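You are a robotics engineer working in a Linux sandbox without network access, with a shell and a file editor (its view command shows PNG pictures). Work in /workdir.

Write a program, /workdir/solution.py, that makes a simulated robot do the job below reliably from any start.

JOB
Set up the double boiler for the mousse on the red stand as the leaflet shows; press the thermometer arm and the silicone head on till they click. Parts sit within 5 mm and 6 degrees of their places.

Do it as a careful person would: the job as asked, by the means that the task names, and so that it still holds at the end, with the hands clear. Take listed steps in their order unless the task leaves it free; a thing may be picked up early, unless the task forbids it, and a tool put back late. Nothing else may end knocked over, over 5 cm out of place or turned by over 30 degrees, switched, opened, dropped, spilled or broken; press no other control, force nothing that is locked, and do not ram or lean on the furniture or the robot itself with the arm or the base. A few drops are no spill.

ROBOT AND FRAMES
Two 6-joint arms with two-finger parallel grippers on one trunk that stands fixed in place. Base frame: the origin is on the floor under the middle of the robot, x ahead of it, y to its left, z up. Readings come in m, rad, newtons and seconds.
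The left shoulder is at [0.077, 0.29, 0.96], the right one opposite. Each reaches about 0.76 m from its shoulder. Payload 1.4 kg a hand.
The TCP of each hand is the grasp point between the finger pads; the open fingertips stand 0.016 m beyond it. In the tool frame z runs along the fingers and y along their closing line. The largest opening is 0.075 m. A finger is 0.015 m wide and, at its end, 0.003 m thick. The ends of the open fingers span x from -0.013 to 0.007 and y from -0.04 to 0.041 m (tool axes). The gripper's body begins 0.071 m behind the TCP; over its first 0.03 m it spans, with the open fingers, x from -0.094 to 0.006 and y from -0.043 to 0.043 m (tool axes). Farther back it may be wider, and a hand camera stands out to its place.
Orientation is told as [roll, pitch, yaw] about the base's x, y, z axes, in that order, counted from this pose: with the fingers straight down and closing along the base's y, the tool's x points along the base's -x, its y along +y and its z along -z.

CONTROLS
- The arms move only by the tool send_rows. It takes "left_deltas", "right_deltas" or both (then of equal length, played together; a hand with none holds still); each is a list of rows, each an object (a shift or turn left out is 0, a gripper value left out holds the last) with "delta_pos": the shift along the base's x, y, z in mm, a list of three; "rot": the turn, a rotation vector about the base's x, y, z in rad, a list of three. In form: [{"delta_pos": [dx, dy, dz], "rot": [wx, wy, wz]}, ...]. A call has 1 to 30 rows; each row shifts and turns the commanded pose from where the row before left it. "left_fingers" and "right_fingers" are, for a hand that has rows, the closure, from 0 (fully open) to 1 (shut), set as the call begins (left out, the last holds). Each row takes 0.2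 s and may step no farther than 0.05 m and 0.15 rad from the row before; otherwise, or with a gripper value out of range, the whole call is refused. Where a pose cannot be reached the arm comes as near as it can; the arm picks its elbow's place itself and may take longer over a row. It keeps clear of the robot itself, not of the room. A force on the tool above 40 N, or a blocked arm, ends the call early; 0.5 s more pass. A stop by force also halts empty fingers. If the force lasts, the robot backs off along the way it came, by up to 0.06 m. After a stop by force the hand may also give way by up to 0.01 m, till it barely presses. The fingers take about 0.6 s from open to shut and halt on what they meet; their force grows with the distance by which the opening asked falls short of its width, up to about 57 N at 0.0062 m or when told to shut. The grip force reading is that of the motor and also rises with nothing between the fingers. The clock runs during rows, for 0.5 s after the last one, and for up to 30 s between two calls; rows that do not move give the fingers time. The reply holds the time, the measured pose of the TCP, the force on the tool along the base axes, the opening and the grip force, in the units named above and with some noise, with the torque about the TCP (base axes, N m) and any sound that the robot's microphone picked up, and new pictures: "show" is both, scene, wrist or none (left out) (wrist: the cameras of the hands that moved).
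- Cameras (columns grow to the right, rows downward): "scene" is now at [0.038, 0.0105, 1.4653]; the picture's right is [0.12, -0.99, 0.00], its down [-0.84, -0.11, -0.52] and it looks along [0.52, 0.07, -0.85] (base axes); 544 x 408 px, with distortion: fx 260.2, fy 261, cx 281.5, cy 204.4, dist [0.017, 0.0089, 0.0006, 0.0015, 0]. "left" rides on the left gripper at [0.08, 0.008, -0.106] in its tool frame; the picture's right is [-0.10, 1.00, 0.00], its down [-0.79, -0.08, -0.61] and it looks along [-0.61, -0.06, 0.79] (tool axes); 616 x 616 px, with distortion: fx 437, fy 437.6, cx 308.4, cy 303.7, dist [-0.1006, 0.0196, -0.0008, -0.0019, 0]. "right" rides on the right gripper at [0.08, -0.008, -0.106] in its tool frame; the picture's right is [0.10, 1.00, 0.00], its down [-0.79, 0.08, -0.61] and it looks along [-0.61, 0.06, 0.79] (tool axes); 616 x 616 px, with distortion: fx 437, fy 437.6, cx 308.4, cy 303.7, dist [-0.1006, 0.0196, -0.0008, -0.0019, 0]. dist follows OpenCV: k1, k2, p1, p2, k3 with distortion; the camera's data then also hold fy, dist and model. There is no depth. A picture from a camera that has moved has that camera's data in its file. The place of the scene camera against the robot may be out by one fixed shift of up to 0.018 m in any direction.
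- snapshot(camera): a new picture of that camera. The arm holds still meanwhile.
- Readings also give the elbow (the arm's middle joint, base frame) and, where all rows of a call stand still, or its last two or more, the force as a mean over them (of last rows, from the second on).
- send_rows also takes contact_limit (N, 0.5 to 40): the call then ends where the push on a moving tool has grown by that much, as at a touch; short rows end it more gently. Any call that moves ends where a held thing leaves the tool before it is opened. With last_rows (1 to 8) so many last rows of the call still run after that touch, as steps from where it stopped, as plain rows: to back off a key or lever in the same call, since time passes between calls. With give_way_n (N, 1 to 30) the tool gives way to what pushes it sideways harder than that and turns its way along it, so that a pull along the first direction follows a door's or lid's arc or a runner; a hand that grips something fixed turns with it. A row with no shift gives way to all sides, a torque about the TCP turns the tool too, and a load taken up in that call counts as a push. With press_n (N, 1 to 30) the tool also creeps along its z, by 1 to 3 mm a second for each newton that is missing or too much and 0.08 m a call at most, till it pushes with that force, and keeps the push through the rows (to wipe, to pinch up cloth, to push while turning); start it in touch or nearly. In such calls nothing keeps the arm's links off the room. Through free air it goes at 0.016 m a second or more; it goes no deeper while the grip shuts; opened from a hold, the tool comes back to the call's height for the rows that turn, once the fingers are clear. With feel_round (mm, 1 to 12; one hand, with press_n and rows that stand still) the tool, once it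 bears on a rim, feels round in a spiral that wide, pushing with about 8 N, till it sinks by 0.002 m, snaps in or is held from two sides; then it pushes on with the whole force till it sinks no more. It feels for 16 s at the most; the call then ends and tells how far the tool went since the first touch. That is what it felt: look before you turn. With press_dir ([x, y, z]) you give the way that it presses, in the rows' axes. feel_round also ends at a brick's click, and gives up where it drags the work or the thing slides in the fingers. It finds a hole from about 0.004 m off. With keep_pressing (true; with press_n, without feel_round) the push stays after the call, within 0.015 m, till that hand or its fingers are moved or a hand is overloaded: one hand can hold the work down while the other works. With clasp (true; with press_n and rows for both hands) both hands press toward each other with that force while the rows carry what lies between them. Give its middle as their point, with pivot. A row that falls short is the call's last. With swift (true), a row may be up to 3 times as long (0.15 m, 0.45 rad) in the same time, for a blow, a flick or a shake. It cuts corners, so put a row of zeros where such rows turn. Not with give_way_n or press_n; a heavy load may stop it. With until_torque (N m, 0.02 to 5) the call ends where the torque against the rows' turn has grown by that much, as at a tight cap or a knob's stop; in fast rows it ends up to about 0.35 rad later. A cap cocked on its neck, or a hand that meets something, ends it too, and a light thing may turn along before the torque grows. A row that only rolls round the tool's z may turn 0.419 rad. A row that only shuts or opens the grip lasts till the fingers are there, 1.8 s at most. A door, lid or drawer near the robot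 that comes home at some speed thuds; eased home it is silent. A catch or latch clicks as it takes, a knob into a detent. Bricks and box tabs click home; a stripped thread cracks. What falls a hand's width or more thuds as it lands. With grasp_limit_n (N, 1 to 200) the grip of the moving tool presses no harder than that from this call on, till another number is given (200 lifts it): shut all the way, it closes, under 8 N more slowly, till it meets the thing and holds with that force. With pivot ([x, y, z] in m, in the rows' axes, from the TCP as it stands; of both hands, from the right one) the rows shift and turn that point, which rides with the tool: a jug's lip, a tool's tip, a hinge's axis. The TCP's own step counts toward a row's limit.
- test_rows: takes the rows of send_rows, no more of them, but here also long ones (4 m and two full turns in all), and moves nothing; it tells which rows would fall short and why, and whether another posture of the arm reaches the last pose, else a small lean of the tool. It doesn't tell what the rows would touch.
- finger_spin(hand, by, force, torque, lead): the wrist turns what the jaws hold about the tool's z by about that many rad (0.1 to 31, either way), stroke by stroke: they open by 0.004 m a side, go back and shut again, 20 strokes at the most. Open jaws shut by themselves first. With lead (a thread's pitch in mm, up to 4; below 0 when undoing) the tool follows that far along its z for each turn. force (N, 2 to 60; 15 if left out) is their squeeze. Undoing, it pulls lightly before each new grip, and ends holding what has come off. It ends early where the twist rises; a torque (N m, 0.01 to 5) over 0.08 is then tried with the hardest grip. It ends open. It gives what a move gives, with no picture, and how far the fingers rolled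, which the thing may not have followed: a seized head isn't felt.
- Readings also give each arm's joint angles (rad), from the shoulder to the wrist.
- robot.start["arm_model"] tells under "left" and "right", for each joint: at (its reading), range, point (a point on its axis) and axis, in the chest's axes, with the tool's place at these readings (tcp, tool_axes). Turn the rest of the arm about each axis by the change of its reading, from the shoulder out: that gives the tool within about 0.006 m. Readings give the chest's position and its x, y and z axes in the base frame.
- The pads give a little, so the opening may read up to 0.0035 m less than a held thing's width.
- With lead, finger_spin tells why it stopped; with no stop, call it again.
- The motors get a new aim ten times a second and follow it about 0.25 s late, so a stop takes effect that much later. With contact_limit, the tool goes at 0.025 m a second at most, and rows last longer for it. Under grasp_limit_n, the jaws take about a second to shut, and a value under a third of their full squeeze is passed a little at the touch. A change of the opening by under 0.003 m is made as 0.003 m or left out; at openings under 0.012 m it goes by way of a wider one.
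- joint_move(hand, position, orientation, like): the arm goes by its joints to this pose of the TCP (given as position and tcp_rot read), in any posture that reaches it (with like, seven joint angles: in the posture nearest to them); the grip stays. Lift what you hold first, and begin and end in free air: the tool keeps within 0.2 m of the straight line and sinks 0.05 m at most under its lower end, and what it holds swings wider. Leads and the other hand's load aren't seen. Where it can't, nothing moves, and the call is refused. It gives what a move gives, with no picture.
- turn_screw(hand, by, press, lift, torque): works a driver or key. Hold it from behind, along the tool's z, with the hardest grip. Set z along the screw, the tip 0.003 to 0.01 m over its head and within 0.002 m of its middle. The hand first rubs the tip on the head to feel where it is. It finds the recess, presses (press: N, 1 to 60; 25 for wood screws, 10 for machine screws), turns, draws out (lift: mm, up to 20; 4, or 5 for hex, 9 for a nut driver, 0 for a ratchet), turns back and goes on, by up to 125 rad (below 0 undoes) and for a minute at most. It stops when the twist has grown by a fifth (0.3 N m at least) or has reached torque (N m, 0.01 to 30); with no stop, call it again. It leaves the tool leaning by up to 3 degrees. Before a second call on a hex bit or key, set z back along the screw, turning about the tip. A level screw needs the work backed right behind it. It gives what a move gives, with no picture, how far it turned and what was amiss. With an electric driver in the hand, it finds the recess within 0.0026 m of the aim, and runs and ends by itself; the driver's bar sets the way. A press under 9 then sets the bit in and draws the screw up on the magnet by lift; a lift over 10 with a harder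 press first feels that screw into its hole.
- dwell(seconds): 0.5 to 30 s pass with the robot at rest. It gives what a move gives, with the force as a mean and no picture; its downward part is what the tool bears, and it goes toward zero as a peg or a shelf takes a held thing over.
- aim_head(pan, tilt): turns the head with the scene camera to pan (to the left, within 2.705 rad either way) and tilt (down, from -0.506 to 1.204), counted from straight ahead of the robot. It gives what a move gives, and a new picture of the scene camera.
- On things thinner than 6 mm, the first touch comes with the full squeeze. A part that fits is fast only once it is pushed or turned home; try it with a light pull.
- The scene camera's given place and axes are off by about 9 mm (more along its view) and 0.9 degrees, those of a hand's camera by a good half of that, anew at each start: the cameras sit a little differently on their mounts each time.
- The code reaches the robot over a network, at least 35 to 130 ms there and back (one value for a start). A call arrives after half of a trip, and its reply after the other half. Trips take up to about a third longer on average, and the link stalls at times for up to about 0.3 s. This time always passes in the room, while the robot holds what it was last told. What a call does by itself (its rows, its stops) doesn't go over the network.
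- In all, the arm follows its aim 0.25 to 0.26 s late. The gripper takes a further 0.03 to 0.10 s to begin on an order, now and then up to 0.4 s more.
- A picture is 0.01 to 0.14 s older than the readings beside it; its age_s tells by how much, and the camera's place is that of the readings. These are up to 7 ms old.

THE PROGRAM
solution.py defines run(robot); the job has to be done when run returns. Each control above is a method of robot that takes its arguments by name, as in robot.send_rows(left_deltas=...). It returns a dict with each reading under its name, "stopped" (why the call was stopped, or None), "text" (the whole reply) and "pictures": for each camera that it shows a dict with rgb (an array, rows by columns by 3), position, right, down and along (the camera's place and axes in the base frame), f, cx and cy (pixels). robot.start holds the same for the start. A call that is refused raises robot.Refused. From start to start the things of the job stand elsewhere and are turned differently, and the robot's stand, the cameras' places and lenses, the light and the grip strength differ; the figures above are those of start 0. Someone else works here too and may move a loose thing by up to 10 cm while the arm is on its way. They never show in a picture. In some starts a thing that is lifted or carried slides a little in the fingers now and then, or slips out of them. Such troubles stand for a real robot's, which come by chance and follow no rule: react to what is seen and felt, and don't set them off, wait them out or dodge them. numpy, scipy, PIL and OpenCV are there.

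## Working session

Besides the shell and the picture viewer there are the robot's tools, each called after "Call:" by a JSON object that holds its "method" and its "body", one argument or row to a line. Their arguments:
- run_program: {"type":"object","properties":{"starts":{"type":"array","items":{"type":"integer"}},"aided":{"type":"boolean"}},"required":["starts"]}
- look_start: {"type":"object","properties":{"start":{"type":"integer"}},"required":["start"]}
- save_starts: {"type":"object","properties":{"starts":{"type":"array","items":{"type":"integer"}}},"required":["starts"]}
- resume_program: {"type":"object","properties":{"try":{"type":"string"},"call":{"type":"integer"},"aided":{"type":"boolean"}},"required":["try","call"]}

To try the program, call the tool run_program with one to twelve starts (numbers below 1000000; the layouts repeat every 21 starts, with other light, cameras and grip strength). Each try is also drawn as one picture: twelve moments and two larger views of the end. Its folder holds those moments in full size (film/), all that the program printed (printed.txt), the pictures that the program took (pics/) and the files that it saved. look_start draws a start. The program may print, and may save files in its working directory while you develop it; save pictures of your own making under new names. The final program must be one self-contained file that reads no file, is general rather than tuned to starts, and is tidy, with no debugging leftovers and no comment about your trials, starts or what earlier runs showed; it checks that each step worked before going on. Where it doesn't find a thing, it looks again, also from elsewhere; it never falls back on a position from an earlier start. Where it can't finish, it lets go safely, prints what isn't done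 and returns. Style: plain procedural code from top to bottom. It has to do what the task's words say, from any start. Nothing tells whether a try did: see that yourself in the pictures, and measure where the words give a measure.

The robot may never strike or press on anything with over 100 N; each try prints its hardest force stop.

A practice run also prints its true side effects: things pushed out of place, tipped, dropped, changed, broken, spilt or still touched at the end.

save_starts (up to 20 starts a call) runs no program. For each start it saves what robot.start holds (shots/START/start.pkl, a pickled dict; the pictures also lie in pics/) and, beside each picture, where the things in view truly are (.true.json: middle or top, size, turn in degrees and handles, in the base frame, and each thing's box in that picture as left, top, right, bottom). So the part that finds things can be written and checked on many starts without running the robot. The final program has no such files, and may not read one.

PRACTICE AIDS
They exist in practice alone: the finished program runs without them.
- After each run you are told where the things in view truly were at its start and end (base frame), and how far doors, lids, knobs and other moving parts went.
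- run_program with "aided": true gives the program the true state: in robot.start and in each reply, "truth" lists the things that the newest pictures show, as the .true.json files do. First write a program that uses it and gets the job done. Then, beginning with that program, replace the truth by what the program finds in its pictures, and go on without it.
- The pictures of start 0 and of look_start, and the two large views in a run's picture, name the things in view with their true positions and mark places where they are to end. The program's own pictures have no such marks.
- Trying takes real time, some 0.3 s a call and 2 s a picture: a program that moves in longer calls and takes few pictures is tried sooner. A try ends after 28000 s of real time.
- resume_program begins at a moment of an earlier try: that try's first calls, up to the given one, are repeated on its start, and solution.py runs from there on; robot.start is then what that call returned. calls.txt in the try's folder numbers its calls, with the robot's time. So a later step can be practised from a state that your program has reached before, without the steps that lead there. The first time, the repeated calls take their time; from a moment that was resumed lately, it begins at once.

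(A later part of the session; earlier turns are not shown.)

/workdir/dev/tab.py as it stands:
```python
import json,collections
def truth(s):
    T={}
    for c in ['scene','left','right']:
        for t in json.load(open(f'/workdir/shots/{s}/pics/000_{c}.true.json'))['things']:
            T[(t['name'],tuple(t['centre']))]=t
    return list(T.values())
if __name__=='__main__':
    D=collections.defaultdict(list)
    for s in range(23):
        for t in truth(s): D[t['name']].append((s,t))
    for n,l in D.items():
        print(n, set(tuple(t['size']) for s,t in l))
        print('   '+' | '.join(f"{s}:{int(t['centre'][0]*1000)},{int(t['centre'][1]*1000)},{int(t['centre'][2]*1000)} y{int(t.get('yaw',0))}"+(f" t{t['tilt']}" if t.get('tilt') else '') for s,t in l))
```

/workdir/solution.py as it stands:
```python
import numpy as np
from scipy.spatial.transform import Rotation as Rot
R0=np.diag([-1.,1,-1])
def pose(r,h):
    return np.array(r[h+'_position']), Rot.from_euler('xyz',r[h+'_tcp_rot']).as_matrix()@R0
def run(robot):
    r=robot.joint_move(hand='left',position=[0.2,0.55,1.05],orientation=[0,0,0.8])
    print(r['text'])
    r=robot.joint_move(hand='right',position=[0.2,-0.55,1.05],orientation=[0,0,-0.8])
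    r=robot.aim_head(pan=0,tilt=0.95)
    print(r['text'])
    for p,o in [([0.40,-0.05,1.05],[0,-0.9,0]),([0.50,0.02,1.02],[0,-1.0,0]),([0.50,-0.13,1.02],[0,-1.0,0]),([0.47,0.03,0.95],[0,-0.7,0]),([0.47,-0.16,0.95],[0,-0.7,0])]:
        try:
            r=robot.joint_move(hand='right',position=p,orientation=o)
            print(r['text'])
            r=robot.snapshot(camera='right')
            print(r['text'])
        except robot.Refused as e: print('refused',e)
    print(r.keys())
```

```bash
cd /workdir; cat > dev/t2.py <<'E'
import sys,pickle,numpy as np
sys.path.insert(0,'dev')
from tab import truth
from scipy.spatial.transform import Rotation as Rot
np.set_printoptions(precision=4,suppress=True,linewidth=200)
for s in range(23):
    d=pickle.load(open(f'shots/{s}/start.pkl','rb'))
    p=d['pictures']
    print(s,[ (t['name'],t['centre']) for t in truth(s) if 'size' not in t], d['left_position'],d['left_tcp_rot'],d['right_position'],d['right_tcp_rot'],d['chest position'][2],p['scene']['f'],p['left']['f'],p['right']['f'],p['scene']['rgb'].shape[:2],p['left']['rgb'].shape[:2])
def zero(m):
    P=np.array(m['point']);A=np.array(m['axis']);t=np.array(m['tcp']);R=np.array(m['tool_axes']).T
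    for i in range(7):
        if i==2: continue
        Q=Rot.from_rotvec(-A[i]/np.linalg.norm(A[i])*m['at'][i]).as_matrix()
        P[i+1:]=(P[i+1:]-P[i])@Q.T+P[i];A[i+1:]=A[i+1:]@Q.T;t=Q@(t-P[i])+P[i];R=Q@R
    return P,A,t,R
for s in [0,6]:
  d=pickle.load(open(f'shots/{s}/start.pkl','rb'))
  for h in ['left','right']:
    P,A,t,R=zero(d['arm_model'][h]);print(np.hstack([P,A]),t,R,sep='\n')
E
python3 dev/t2.py
```

```text
0 [] [0.3039, 0.1396, 0.9586] [0.003, -0.009, -0.011] [0.3103, -0.1199, 0.9584] [0.007, -0.004, 0.012] 0.96 260.2 437.0 437.0 (408, 544) (616, 616)
1 [('door lever', [0.139, 0.472, 1.021])] [0.3143, 0.1058, 0.9597] [-0.011, -0.002, -0.01] [0.2919, -0.1604, 1.0058] [0.012, 0.002, 0.005] 0.96 263.2 437.0 437.0 (408, 544) (616, 616)
2 [('door lever', [0.139, 0.522, 1.021])] [0.3121, 0.1209, 0.9581] [-0.003, -0.007, -0.007] [0.2948, -0.1549, 0.9894] [0.011, 0.003, 0.005] 0.9601 223.4 437.0 437.0 (408, 544) (616, 616)
3 [] [0.3114, 0.1131, 0.9585] [-0.012, 0.002, -0.014] [0.2906, -0.163, 1.0214] [0.01, 0.002, 0.005] 0.96 214.3 437.0 437.0 (408, 544) (616, 616)
4 [] [0.2979, 0.1476, 0.995] [-0.014, 0.001, -0.01] [0.3062, -0.1291, 0.9959] [0.014, 0.0, 0.011] 0.9599 234.6 437.0 437.0 (408, 544) (616, 616)
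5 [('door lever', [0.189, 0.572, 1.021])] [0.3705, 0.2405, 0.9595] [-0.012, -0.007, -0.004] [0.3077, -0.1235, 0.9591] [0.012, 0.002, 0.012] 0.9599 223.1 437.0 437.0 (408, 544) (616, 616)
6 [('door lever', [0.239, 0.622, 1.021])] [0.295, 0.265, 1.0222] [0.01, -0.003, -0.002] [0.2917, -0.4119, 0.9889] [-0.003, 0.019, -0.01] 0.9601 250.9 437.0 437.0 (408, 544) (616, 616)
7 [] [0.3079, 0.1238, 0.9589] [-0.014, -0.002, -0.011] [0.2648, -0.0742, 0.9846] [-0.005, -0.011, 0.009] 0.9599 266.4 437.0 437.0 (408, 544) (616, 616)
8 [('door lever', [0.139, 0.472, 1.021])] [0.2966, 0.1492, 0.9954] [-0.014, 0.0, -0.01] [0.306, -0.1286, 0.9951] [0.011, 0.007, 0.011] 0.96 223.5 437.0 437.0 (408, 544) (616, 616)
9 [] [0.2874, 0.1708, 1.0232] [-0.009, 0.002, -0.005] [0.2684, -0.4527, 0.9974] [-0.009, 0.007, -0.012] 0.9601 246.4 437.0 437.0 (408, 544) (616, 616)
10 [] [0.3097, 0.1241, 0.9953] [0.002, -0.003, -0.01] [0.2601, -0.4553, 1.0298] [-0.007, -0.003, -0.009] 0.96 207.9 437.0 437.0 (408, 544) (616, 616)
11 [('door lever', [0.139, 0.522, 1.021])] [0.3063, 0.1314, 0.9582] [0.0, -0.005, -0.011] [0.3096, -0.1187, 0.9804] [0.014, 0.002, 0.01] 0.96 251.4 437.0 437.0 (408, 544) (616, 616)
12 [('door lever', [0.239, 0.472, 1.021])] [0.3045, 0.1392, 1.0129] [0.005, -0.007, -0.007] [0.2542, -0.4685, 0.9993] [-0.002, 0.002, -0.011] 0.9599 235.8 437.0 437.0 (408, 544) (616, 616)
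13 [('door lever', [0.139, 0.622, 1.021])] [0.2931, 0.2649, 1.018] [-0.005, 0.0, -0.005] [0.268, -0.0572, 0.9579] [-0.007, -0.012, 0.012] 0.9599 226.9 437.0 437.0 (408, 544) (616, 616)
14 [] [0.287, 0.1687, 0.9946] [-0.007, -0.002, -0.009] [0.2654, -0.0557, 0.9954] [0.012, 0.004, 0.009] 0.9599 225.0 437.0 437.0 (408, 544) (616, 616)
15 [] [0.3028, 0.143, 1.0001] [0.005, -0.01, -0.011] [0.3027, -0.1374, 0.9576] [0.012, 0.005, 0.005] 0.96 220.0 437.0 437.0 (408, 544) (616, 616)
16 [] [0.3158, 0.283, 0.9951] [-0.01, -0.004, -0.004] [0.2647, -0.0562, 0.9961] [0.01, 0.005, 0.01] 0.9601 234.8 437.0 437.0 (408, 544) (616, 616)
17 [] [0.305, 0.1413, 1.01] [0.005, -0.014, -0.007] [0.2976, -0.1507, 0.9968] [0.012, 0.0, 0.005] 0.9601 267.9 437.0 437.0 (408, 544) (616, 616)
18 [] [0.2821, 0.1797, 1.0137] [0.005, -0.007, -0.01] [0.3192, -0.0974, 0.9587] [0.003, -0.009, 0.01] 0.9601 229.7 437.0 437.0 (408, 544) (616, 616)
19 [] [0.2577, 0.0946, 1.0238] [0.0, -0.012, -0.012] [0.304, -0.1334, 0.9942] [0.014, 0.001, 0.012] 0.96 256.4 437.0 437.0 (408, 544) (616, 616)
20 [] [0.3055, 0.1319, 0.9956] [-0.009, -0.001, -0.011] [0.2697, -0.4495, 0.9917] [-0.007, 0.011, -0.009] 0.9601 281.7 437.0 437.0 (408, 544) (616, 616)
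21 [] [0.3093, 0.1195, 0.9951] [-0.014, 0.002, -0.012] [0.2958, -0.1538, 0.9945] [0.01, 0.002, 0.005] 0.96 244.1 437.0 437.0 (408, 544) (616, 616)
22 [('door lever', [0.139, 0.472, 1.021])] [0.269, 0.048, 0.9589] [-0.002, -0.009, -0.011] [0.2946, -0.1555, 0.9901] [0.012, 0.002, 0.005] 0.9602 259.8 437.0 437.0 (408, 544) (616, 616)
[[ 0.06    0.3    -0.0409  0.      0.     -1.    ]
 [ 0.08    0.3     0.      0.      1.      0.    ]
 [ 0.08    0.3     0.      0.      0.      0.    ]
 [ 0.08    0.3     0.264   0.      1.      0.    ]
 [ 0.02    0.3     0.509   0.      1.      0.    ]
 [-0.0195  0.3     0.583  -1.     -0.      0.    ]
 [ 0.0201  0.2647  0.583  -0.      1.     -0.    ]]
[0.0642 0.1337 0.583 ]
[[ 1.     -0.      0.    ]
 [-0.      0.0001 -1.    ]
 [-0.      1.      0.    ]]
[[ 0.06   -0.3    -0.0409  0.      0.      1.    ]
 [ 0.0801 -0.3     0.      0.      1.      0.    ]
 [ 0.0801 -0.3     0.      0.      0.      0.    ]
 [ 0.08   -0.3     0.264   0.      1.     -0.    ]
 [ 0.0201 -0.3     0.509   0.      1.      0.    ]
 [-0.0194 -0.3     0.5829  1.     -0.     -0.0001]
 [ 0.0202 -0.2646  0.583   0.0001  1.     -0.0001]]
[ 0.0642 -0.1337  0.583 ]
[[ 1.     -0.      0.0001]
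 [-0.     -0.0001  1.    ]
 [ 0.     -1.     -0.0001]]
[[ 0.06    0.3    -0.0409  0.      0.     -1.    ]
 [ 0.08    0.3     0.      0.0001  1.      0.    ]
 [ 0.08    0.3     0.      0.      0.      0.    ]
 [ 0.08    0.3     0.2641  0.0001  1.     -0.    ]
 [ 0.0201  0.3     0.509   0.0001  1.     -0.    ]
 [-0.0194  0.3001  0.583  -1.      0.0001  0.0001]
 [ 0.0201  0.2647  0.5829  0.0001  1.     -0.0001]]
[0.064  0.1337 0.583 ]
[[ 1.      0.0001 -0.0001]
 [-0.0002  0.     -1.    ]
 [-0.0001  1.0001  0.0001]]
[[ 0.06   -0.3    -0.0409  0.      0.      1.    ]
 [ 0.08   -0.3     0.     -0.0001  1.0001  0.    ]
 [ 0.08   -0.3     0.      0.      0.      0.    ]
 [ 0.0799 -0.3     0.264  -0.0001  1.0001 -0.    ]
 [ 0.0199 -0.3     0.509  -0.0001  1.0001  0.    ]
 [-0.0196 -0.3     0.583   1.      0.      0.0001]
 [ 0.02   -0.2646  0.5831 -0.0001  1.      0.0001]]
[ 0.0639 -0.1336  0.583 ]
[[ 1.     -0.     -0.0001]
 [ 0.     -0.      1.    ]
 [ 0.0001 -1.      0.0001]]
```

View /workdir/runs/004_start1/film.png

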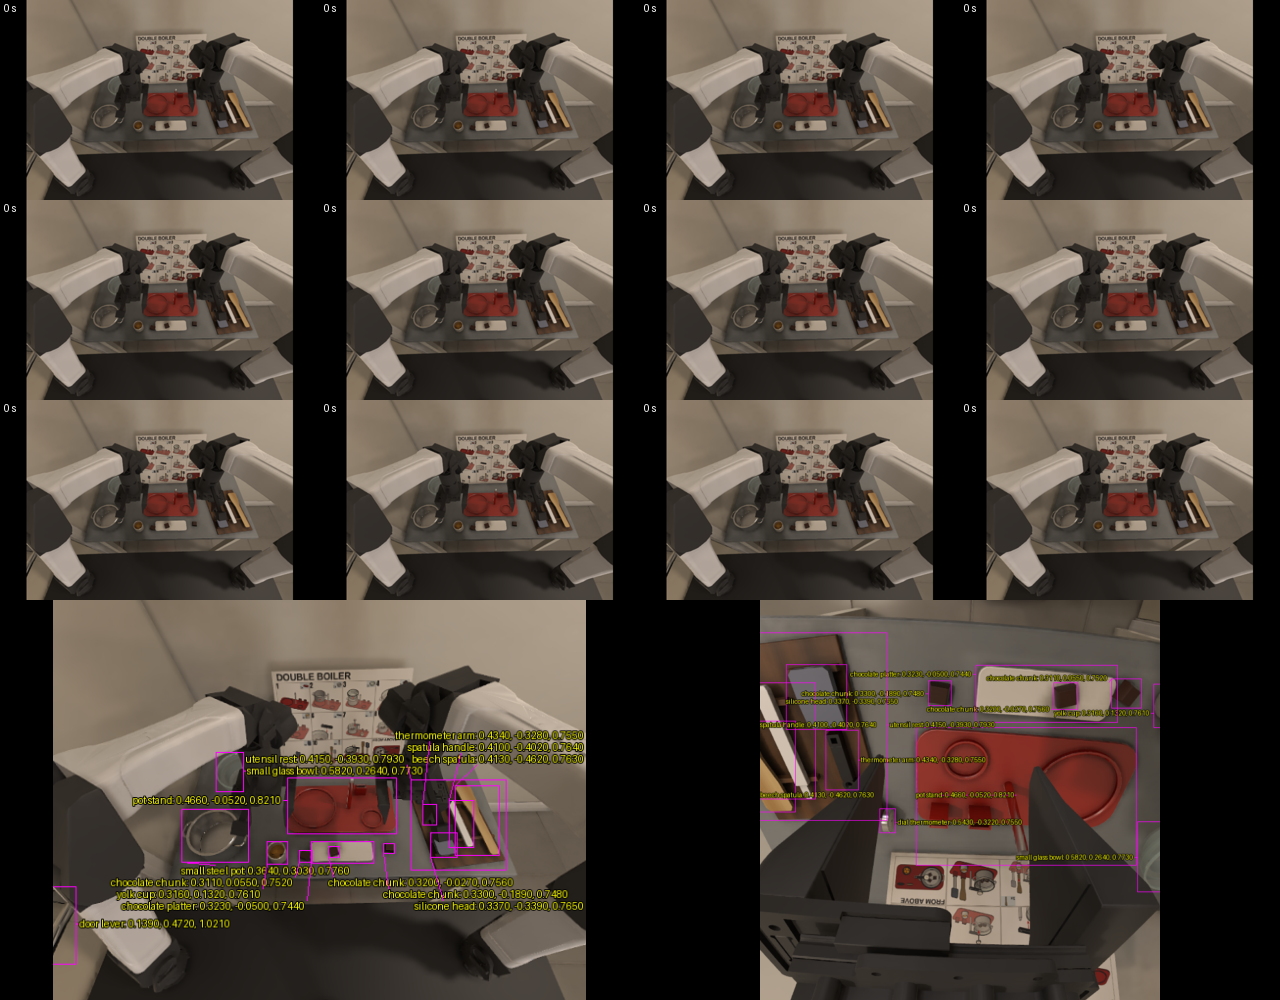

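```bash
cd /workdir; cat > dev/base0.py <<'E'
import pickle, time
import cv2
import numpy as np
from scipy.spatial.transform import Rotation as Rot
np.set_printoptions(precision=4,suppress=True,linewidth=200)
R0=np.diag([-1.,1,-1])
def pose(r,h):
    return np.array(r[h+'_position']), Rot.from_euler('xyz',r[h+'_tcp_rot']).as_matrix()@R0
def rpy(*a): return Rot.from_euler('xyz',a).as_matrix()@R0
def rv(R): return Rot.from_matrix(R).as_rotvec()
def rot(v): return Rot.from_rotvec(v).as_matrix()
CMD={}
LOG=[]
def go(robot,h,p,R,step=0.04,turn=0.14,hold=0,**kw):
    p=np.array(p,float)
    p0,Ra=CMD[h]
    d=p-p0;w=rv(R@Ra.T)
    n=int(max(np.linalg.norm(d)/step,np.linalg.norm(w)/turn))+1
    rows=[{'delta_pos':list(d*1000/n),'rot':list(w/n)}]*n+[{'delta_pos':[0,0,0]}]*hold
    for i in range(0,len(rows),30):
        r=robot.send_rows(**{h+'_deltas':rows[i:i+30]},**kw)
        if r['stopped']: print('STOP',r['stopped']);break
    CMD[h]=(p,R)
    pm,Rm=pose(r,h)
    print(h,'t',r['t'],'cmd',p,'err',(pm-p)*1000,np.degrees(rv(Rm@R.T)),'F',r[h+'_contact_force'],'q',r[h+'_joint angles'])
    LOG.append(r)
    return r
def begin(robot):
    for h in ['left','right']: CMD[h]=pose(robot.start,h)
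    LOG.append(robot.start)
def end():
    pickle.dump(LOG,open('log.pkl','wb'))
E
cat dev/base0.py > solution.py; cat >> solution.py <<'E'
def run(robot):
    begin(robot)
    r=go(robot,'left',[0.3,0.33,1.0],rpy(0,0,0))
    print(r['text'])
    go(robot,'right',[0.2,-0.5,1.0],rpy(0,0,-0.5))
    r=robot.aim_head(pan=0,tilt=0.95);LOG.append(r)
    print(r['text'])
    for p,o in [([0.40,-0.05,1.0],[0,-0.9,0]),([0.53,0.03,0.97],[0,-1.0,0]),([0.53,-0.13,0.97],[0,-1.0,0]),([0.51,-0.15,0.88],[0,-0.8,0]),([0.45,-0.15,1.0],[0,-0.8,0]),([0.45,0.05,1.0],[0,-0.8,0]),([0.52,0.04,0.90],[0,-0.7,0]),([0.45,0.04,1.0],[0,-0.7,0]),([0.45,-0.07,0.95],[0,0.1,0])]:
        r=go(robot,'right',p,rpy(*o),show='wrist')
    print(r['text']);print(r['truth'])
    import os;print(os.getcwd(),os.cpu_count())
    end()
E
```

```text
(no output)
```

Call:
{"method": "run_program", "body": {
  "starts": [1],
  "aided": true
}}

```text
start 1: the program ran to its end; ended at 20 s after 12 calls; force stops 0; side effects: none; picture: runs/005_start1/film.png
truly, at the start (base frame, m): pot stand middle [0.466, -0.052, 0.821], turned -91.0 degrees; small steel pot middle [0.364, 0.303, 0.776], turned 79.0 degrees; small glass bowl middle [0.582, 0.264, 0.773], turned -170.0 degrees; chocolate chunk middle [0.32, -0.027, 0.756], turned -162.0 degrees; chocolate chunk middle [0.311, 0.055, 0.752], turned -115.0 degrees; chocolate chunk middle [0.33, -0.189, 0.748], turned 83.0 degrees; yolk cup middle [0.316, 0.132, 0.761], turned 33.0 degrees; beech spatula middle [0.413, -0.462, 0.763], turned -84.0 degrees; spatula handle middle [0.41, -0.402, 0.764], turned -84.0 degrees; dial thermometer middle [0.543, -0.322, 0.755], turned -178.0 degrees; silicone head middle [0.337, -0.339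, 0.765], turned -84.0 degrees; thermometer arm middle [0.434, -0.328, 0.755], turned -174.0 degrees; chocolate platter middle [0.323, -0.05, 0.744], turned -90.0 degrees; utensil rest middle [0.415, -0.393, 0.793], turned -84.0 degrees; door lever middle [0.139, 0.472, 1.021], turned to -0.0 degrees (shut 0.0, open 40.0)
truly, at the end (base frame, m): pot stand middle [0.466, -0.052, 0.821], turned -91.0 degrees; small steel pot middle [0.364, 0.303, 0.776], turned 79.0 degrees; small glass bowl middle [0.582, 0.264, 0.773], turned -170.0 degrees; chocolate chunk middle [0.32, -0.027, 0.756], turned -162.0 degrees; chocolate chunk middle [0.311, 0.055, 0.752], turned -115.0 degrees; chocolate chunk middle [0.33, -0.189, 0.748], turned 83.0 degrees; yolk cup middle [0.316, 0.132, 0.761], turned 33.0 degrees; beech spatula middle [0.413, -0.462, 0.763], turned -84.0 degrees; dial thermometer middle [0.543, -0.322, 0.755], turned -178.0 degrees; door lever middle [0.139, 0.472, 1.021], turned to -0.0 degrees (shut 0.0, open 40.0); chocolate platter middle [0.323, -0.05, 0.744], turned -90.0 degrees; double boiler leaflet middle [0.732, -0.066, 0.873], turned -89.0 degrees; utensil rest middle [0.415, -0.393, 0.793], turned -84.0 degrees
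truly, parts that move: door lever turns from 0 (shut) to 40 (open) degrees: -0 at the start, -0 to -0 on the way, -0 at the end
, [0.0, 1.0, 0.0], [0.0, 0.0, 1.0]]
head pan, tilt: [-0.002, 0.951]
[{'name': 'pot stand', 'centre': [0.466, -0.052, 0.821], 'size': [0.34, 0.17, 0.163], 'yaw': -91.0, 'tilt': 0, 'foot_top_z': [0.74, 0.903]}, {'name': 'small steel pot', 'centre': [0.364, 0.303, 0.776], 'size': [0.187, 0.139, 0.072], 'yaw': 79.0, 'tilt': 0, 'foot_top_z': [0.74, 0.812]}, {'name': 'small glass bowl', 'centre': [0.582, 0.264, 0.773], 'size': [0.153, 0.153, 0.066], 'yaw': -170.0, 'tilt': 0, 'foot_top_z': [0.74, 0.806]}, {'name': 'chocolate chunk', 'centre': [0.32, -0.027, 0.756], 'size': [0.026, 0.026, 0.016], 'yaw': -162.0, 'tilt': 0, 'foot_top_z': [0.748, 0.764]}, {'name': 'chocolate chunk', 'centre': [0.311, 0.055, 0.752], 'size': [0.026, 0.026, 0.016], 'yaw': -115.0, 'tilt': 18, 'foot_top_z': [0.74, 0.765]}, {'name': 'chocolate chunk', 'centre': [0.33, -0.189, 0.748], 'size': [0.026, 0.026, 0.016], 'yaw': 83.0, 'tilt': 0, 'foot_top_z': [0.74, 0.756]}, {'name': 'yolk cup', 'centre': [0.316, 0.132, 0.761], 'size': [0.052, 0.052, 0.042], 'yaw': 33.0, 'tilt': 0, 'foot_top_z': [0.74, 0.782]}, {'name': 'beech spatula', 'centre': [0.413, -0.462, 0.763], 'size': [0.048, 0.006, 0.23], 'yaw': -84.0, 'tilt': 90, 'foot_top_z': [0.76, 0.766]}, {'name': 'spatula handle', 'centre': [0.41, -0.402, 0.764], 'size': [0.02, 0.009, 0.178], 'yaw': -84.0, 'tilt': 90, 'foot_top_z': [0.76, 0.769]}, {'name': 'dial thermometer', 'centre': [0.543, -0.322, 0.755], 'size': [0.04, 0.04, 0.115], 'yaw': -178.0, 'tilt': 84, 'foot_top_z': [0.73, 0.781]}, {'name': 'silicone head', 'centre': [0.337, -0.339, 0.765], 'size': [0.05, 0.011, 0.076], 'yaw': -84.0, 'tilt': 90, 'foot_top_z': [0.76, 0.771]},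 {'name': 'thermometer arm', 'centre': [0.434, -0.328, 0.755], 'size': [0.094, 0.021, 0.014], 'yaw': -174.0, 'tilt': 0, 'foot_top_z': [0.748, 0.762]}, {'name': 'door lever', 'centre': [0.139, 0.472, 1.021], 'handles': [[0.108, 0.394, 1.022]], 'moves': 'turns', 'axis': [0.0, -1.0, 0.0], 'pivot': [0.178, 0.452, 1.02], 'now': -0.0, 'shut_open': [0.0, 40.0]}, {'name': 'chocolate platter', 'centre': [0.323, -0.05, 0.744], 'size': [0.18, 0.06, 0.008], 'yaw': -90.0, 'tilt': 0, 'foot_top_z': [0.74, 0.748]}, {'name': 'double boiler leaflet', 'centre': [0.732, -0.066, 0.873], 'size': [0.42, 0.193, 0.265], 'yaw': -89.0, 'tilt': 0, 'foot_top_z': [0.74, 1.005]}, {'name': 'utensil rest', 'centre': [0.415, -0.393, 0.793], 'size': [0.2, 0.28, 0.106], 'yaw': -84.0, 'tilt': 0, 'foot_top_z': [0.74, 0.846]}]
/workdir/runs/005_start1 2
```

```bash
cd /workdir; d=$(ls -d runs/* | tail -1); ls -R $d; cut -c1-600 $d/printed.txt; cat $d/calls.txt | cut -c1-200
```

```text
runs/005_start1:
calls.txt
film
film.png
log.pkl
pics
printed.txt
solution.py

runs/005_start1/film:
00_0s.png
01_0s.png
02_5s.png
03_5s.png
04_5s.png
05_11s.png
06_11s.png
07_17s.png
08_17s.png
09_17s.png
10_20s.png
11_20s.png

runs/005_start1/pics:
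000_left.json
000_left.png
000_right.json
000_right.png
000_scene.json
000_scene.png
003_scene.json
003_scene.png
004_right.json
004_right.png
005_right.json
005_right.png
006_right.json
006_right.png
008_right.json
008_right.png
009_right.json
009_right.png
010_right.json
010_right.png
011_right.json
011_right.png
013_right.json
013_right.png
014_right.json
014_right.png
left t 1.8 cmd [0.3  0.33 1.  ] err [ 1.2 -3.7 -7.8] [0.0975 0.9759 2.0043] F [0.8, 1.0, -0.9] q [-0.096, 0.072, 0.0, 1.707, 1.381, 1.574, -0.061]
t: 1.8
left_position: [0.3012, 0.3263, 0.9922]
left_tcp_rot: [0.002, 0.017, 0.035]
left_contact_force: [0.8, 1.0, -0.9]
left_wrist_torque: [-0.05, -0.02, 0.05]
left_width: 0.0751
left_grasp_force: 0.0
left_joint angles: [-0.096, 0.072, 0.0, 1.707, 1.381, 1.574, -0.061]
left_elbow: [0.0989, 0.3041, 1.2231]
right_position: [0.292, -0.1604, 1.0058]
right_tcp_rot: [0.012, 0.002, 0.003]
right_contact_force: [0.0, -0.3, 0.3]
right_wrist_torque: [0.01, -0.01, 0.03]
right_width: 0.0751
right_grasp_force: 0.1
right_joint angles: [0.463, 0.141, 0.0, 1.573, 1.424, 1.559, 0.457]
right_elbow: [0.1109, -0.2752, 1.2211]
left joints allow a turn about the tool's z of: [2.094, -2.269]
chest position: [0.0, 0.0, 0.96]
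chest axes: [[1.0, 0.0, 0.0], [0.0, 1.0, 0.0], [0.0, 0.0, 1.0]]
head pan, tilt: [-0.026, 1.035]
right t 4.1 cmd [ 0.2 -0.5  1. ] err [-3.8  6.7  0.2] [ 0.1433  0.8396 -1.3731] F [-2.1, 2.4, -1.5] q [-0.885, 0.03, 0.0, 1.717, 1.405, 1.58, -0.361]
t: 5.2
left_position: [0.2992, 0.3295, 0.993]
left_tcp_rot: [0.002, 0.025, 0.007]
left_contact_force: [0.2, 0.5, -2.3]
left_wrist_torque: [0.0, -0.02, 0.02]
left_width: 0.0751
left_grasp_force: 0.1
left_joint angles: [-0.103, 0.07, 0.0, 1.707, 1.389, 1.574, -0.096]
left_elbow: [0.098, 0.3039, 1.2228]
right_position: [0.1954, -0.496, 1.0008]
right_tcp_rot: [-0.005, 0.01, -0.506]
right_contact_force: [-2.1, 3.0, -2.1]
right_wrist_torque: [-0.02, 0.04, -0.02]
right_width: 0.0751
right_grasp_force: 0.0
right_joint angles: [-0.892, 0.033, 0.0, 1.712, 1.405, 1.58, -0.386]
right_elbow: [0.0781, -0.3221, 1.224]
chest position: [0.0, 0.0, 0.96]
chest axes: [[1.0, 0.0, 0.0], [0.0, 1.0, 0.0], [0.0, 0.0, 1.0]]
head pan, tilt: [-0.002, 0.951]
right t 8.5 cmd [ 0.4  -0.05  1.  ] err [-7.2 -4.1 -5.6] [0.178  2.2349 0.4501] F [-2.6, -4.3, -2.4] q [0.805, 0.086, 0.0, 1.843, 0.532, 2.143, 0.592]
right t 9.9 cmd [0.53 0.03 0.97] err [-8.   1.7  1.5] [0.6007 1.0865 0.5094] F [-4.2, -2.7, -1.8] q [0.757, 0.62, 0.0, 1.29, 0.398, 2.166, 0.483]
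right t 11.5 cmd [ 0.53 -0.13  0.97] err [ -0.5  -2.4 -10. ] [-1.1109  2.0063 -1.7829] F [4.1, 1.8, 1.1] q [0.452, 0.304, 0.0, 1.81, 0.122, 1.972, 0.274]
right t 12.6 cmd [ 0.51 -0.15  0.88] err [ 3.4 -0.6 10.3] [-0.9437 -0.867  -0.0769] F [0.3, 0.2, 1.0] q [0.398, 0.377, 0.0, 1.911, 0.082, 1.869, 0.271]
right t 14.0 cmd [ 0.45 -0.15  1.  ] err [ 9.7  3.1 -5.2] [ 0.5563 -0.6297  0.6931] F [0.2, -1.6, -1.3] q [0.454, 0.086, 0.0, 1.84, 0.454, 1.88, 0.319]
right t 15.8 cmd [0.45 0.05 1.  ] err [1.2 4.  5.9] [ 1.7828 -0.6937  1.4593] F [-3.4, -4.3, -3.2] q [0.857, 0.581, 0.0, 1.105, 0.82, 2.119, 0.66]
right t 17.1 cmd [0.52 0.04 0.9 ] err [-6.3 -6.9  4.4] [-1.009   0.2317 -1.1334] F [-5.8, -6.1, -1.7] q [0.724, 0.852, 0.0, 1.0, 0.747, 2.032, 0.609]
right t 18.5 cmd [0.45 0.04 1.  ] err [  4.5   5.  -15.1] [-0.2284  0.9148  0.7912] F [-0.3, -0.2, -2.0] q [0.817, 0.688, 0.0, 0.956, 0.984, 2.046, 0.674]
right t 19.9 cmd [ 0.45 -0.07  0.95] err [ 4.3 44.5 24.2] [  0.1049 -21.4305  -0.9376] F [-5.9, -4.7, -3.2] q [0.611, 0.904, 0.0, 0.522, 1.489, 1.726, 0.609]
t: 19.9
left_position: [0.3, 0.3296, 0.9939]
left_tcp_rot: [0.002, 0.019, 0.007]
left_contact_force: [1.1, 1.0, -1.6]
left_wrist_torque: [0.01, -0.01, 0.04]
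left_width: 0.0751
left_grasp_force: 0.1
left_joint angles: [-0.103, 0.068, 0.0, 1.703, 1.389, 1.574, -0.096]
left_elbow: [0.098, 0.3039, 1.2228]
right_position: [0.4543, -0.0255, 0.9742]
right_tcp_rot: [0.005, -0.274, -0.017]
right_contact_force: [-5.9, -4.7, -3.2]
right_wrist_torque: [0.03, -0.06, -0.06]
right_width: 0.0751
right_grasp_force: 0.0
right_joint angles: [0.611, 0.904, 0.0, 0.522, 1.489, 1.726, 0.609]
right_elbow: [0.2459, -0.1702, 1.123]
right hand out of reach, approached as far as the arm can: row 4 (row 4: joint 4 at its end (1 is at the shoulder); short by 0.009 m and 0.07 rad)
right joints allow a turn about the tool's z of: [1.396, 0.0]
chest position: [0.0, 0.0, 0.96]
chest axes: [[1.0, 0.0, 0.0], [0.0, 1.0, 0.0], [0.0, 0.0, 1.0]]
head pan, tilt: [-0.002, 0.951]
[{'name': 'pot stand', 'centre': [0.466, -0.052, 0.821], 'size': [0.34, 0.17, 0.163], 'yaw': -91.0, 'tilt': 0, 'foot_top_z': [0.74, 0.903]}, {'name': 'small steel pot', 'centre': [0.364, 0.303, 0.776], 'size': [0.187, 0.139, 0.072], 'yaw': 79.0, 'tilt': 0, 'foot_top_z': [0.74, 0.812]}, {'name': 'small glass bowl', 'centre': [0.582, 0.264, 0.773], 'size': [0.153, 0.153, 0.066], 'yaw': -170.0, 'tilt': 0, 'foot_top_z': [0.74, 0.806]}, {'name': 'chocolate chunk', 'centre': [0.32, -0.027, 0.756], 'size': [0.026, 0.026, 0.016], 'yaw': -162.0, 'tilt': 0, 'foot_top_z': [0.748, 0.764]}, {'name': 'choco
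/workdir/runs/005_start1 2
1 1.8 s send_rows
2 4.1 s send_rows
3 5.2 s aim_head
4 8.5 s send_rows
5 9.9 s send_rows
6 11.5 s send_rows
7 12.6 s send_rows
8 14.0 s send_rows
9 15.8 s send_rows
10 17.1 s send_rows
11 18.5 s send_rows
12 19.9 s send_rows
```

```bash
cd /workdir; python3 -c "
import cv2,numpy as np,glob
f=sorted(glob.glob('runs/005_start1/pics/*right.png'))[1:]
ims=[cv2.imread(x)[::-1,::-1] for x in f]
cv2.imwrite('dev/v.jpg',np.vstack([np.hstack(ims[i:i+3]) for i in range(0,9,3)]),[1,92])
"
```

```text
(no output)
```

View /workdir/dev/v.jpg

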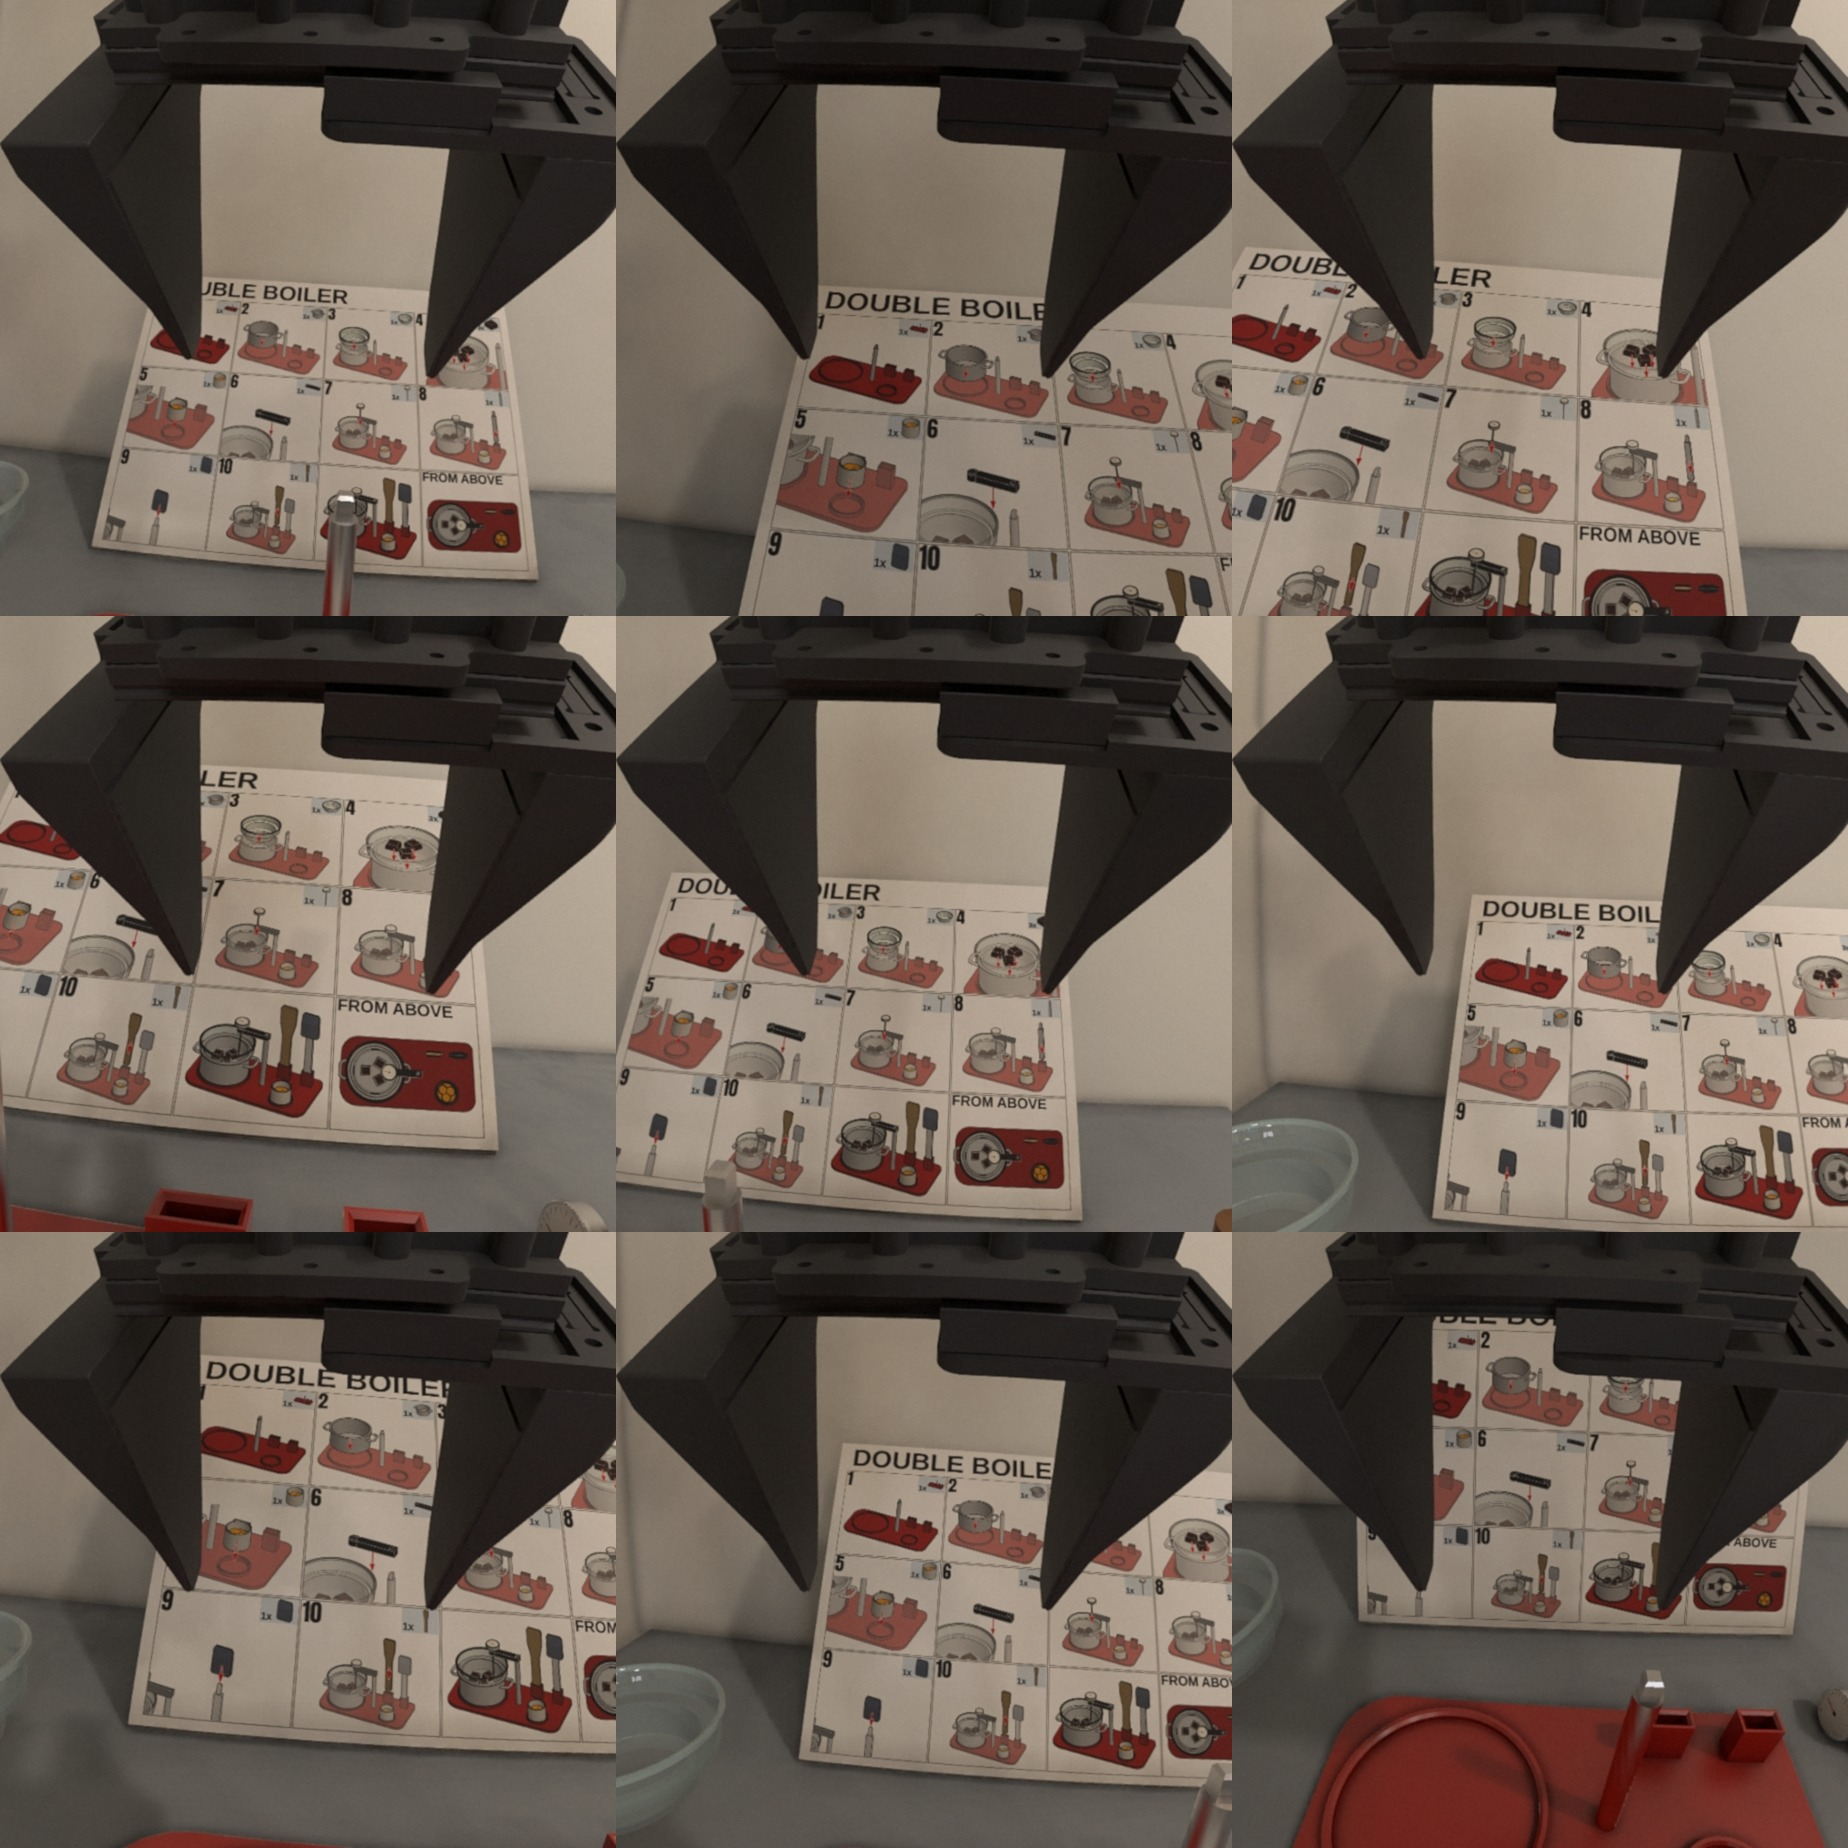

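```bash
cd /workdir; python3 -c "
import cv2,numpy as np,glob
f=sorted(glob.glob('runs/005_start1/pics/*right.png'))[1:]
ims=[cv2.imread(x)[::-1,::-1] for x in f]
a=cv2.resize(ims[3][365:525,170:500],None,fx=4.5,fy=4.5,interpolation=cv2.INTER_CUBIC)
b=cv2.resize(ims[2][300:616,30:520],None,fx=3.03,fy=3.03,interpolation=cv2.INTER_CUBIC)
w=min(a.shape[1],b.shape[1])
cv2.imwrite('dev/v.jpg',cv2.convertScaleAbs(np.vstack([a[:,:w],b[:,:w]]),alpha=1.4),[1,92])
"
```

```text
(no output)
```

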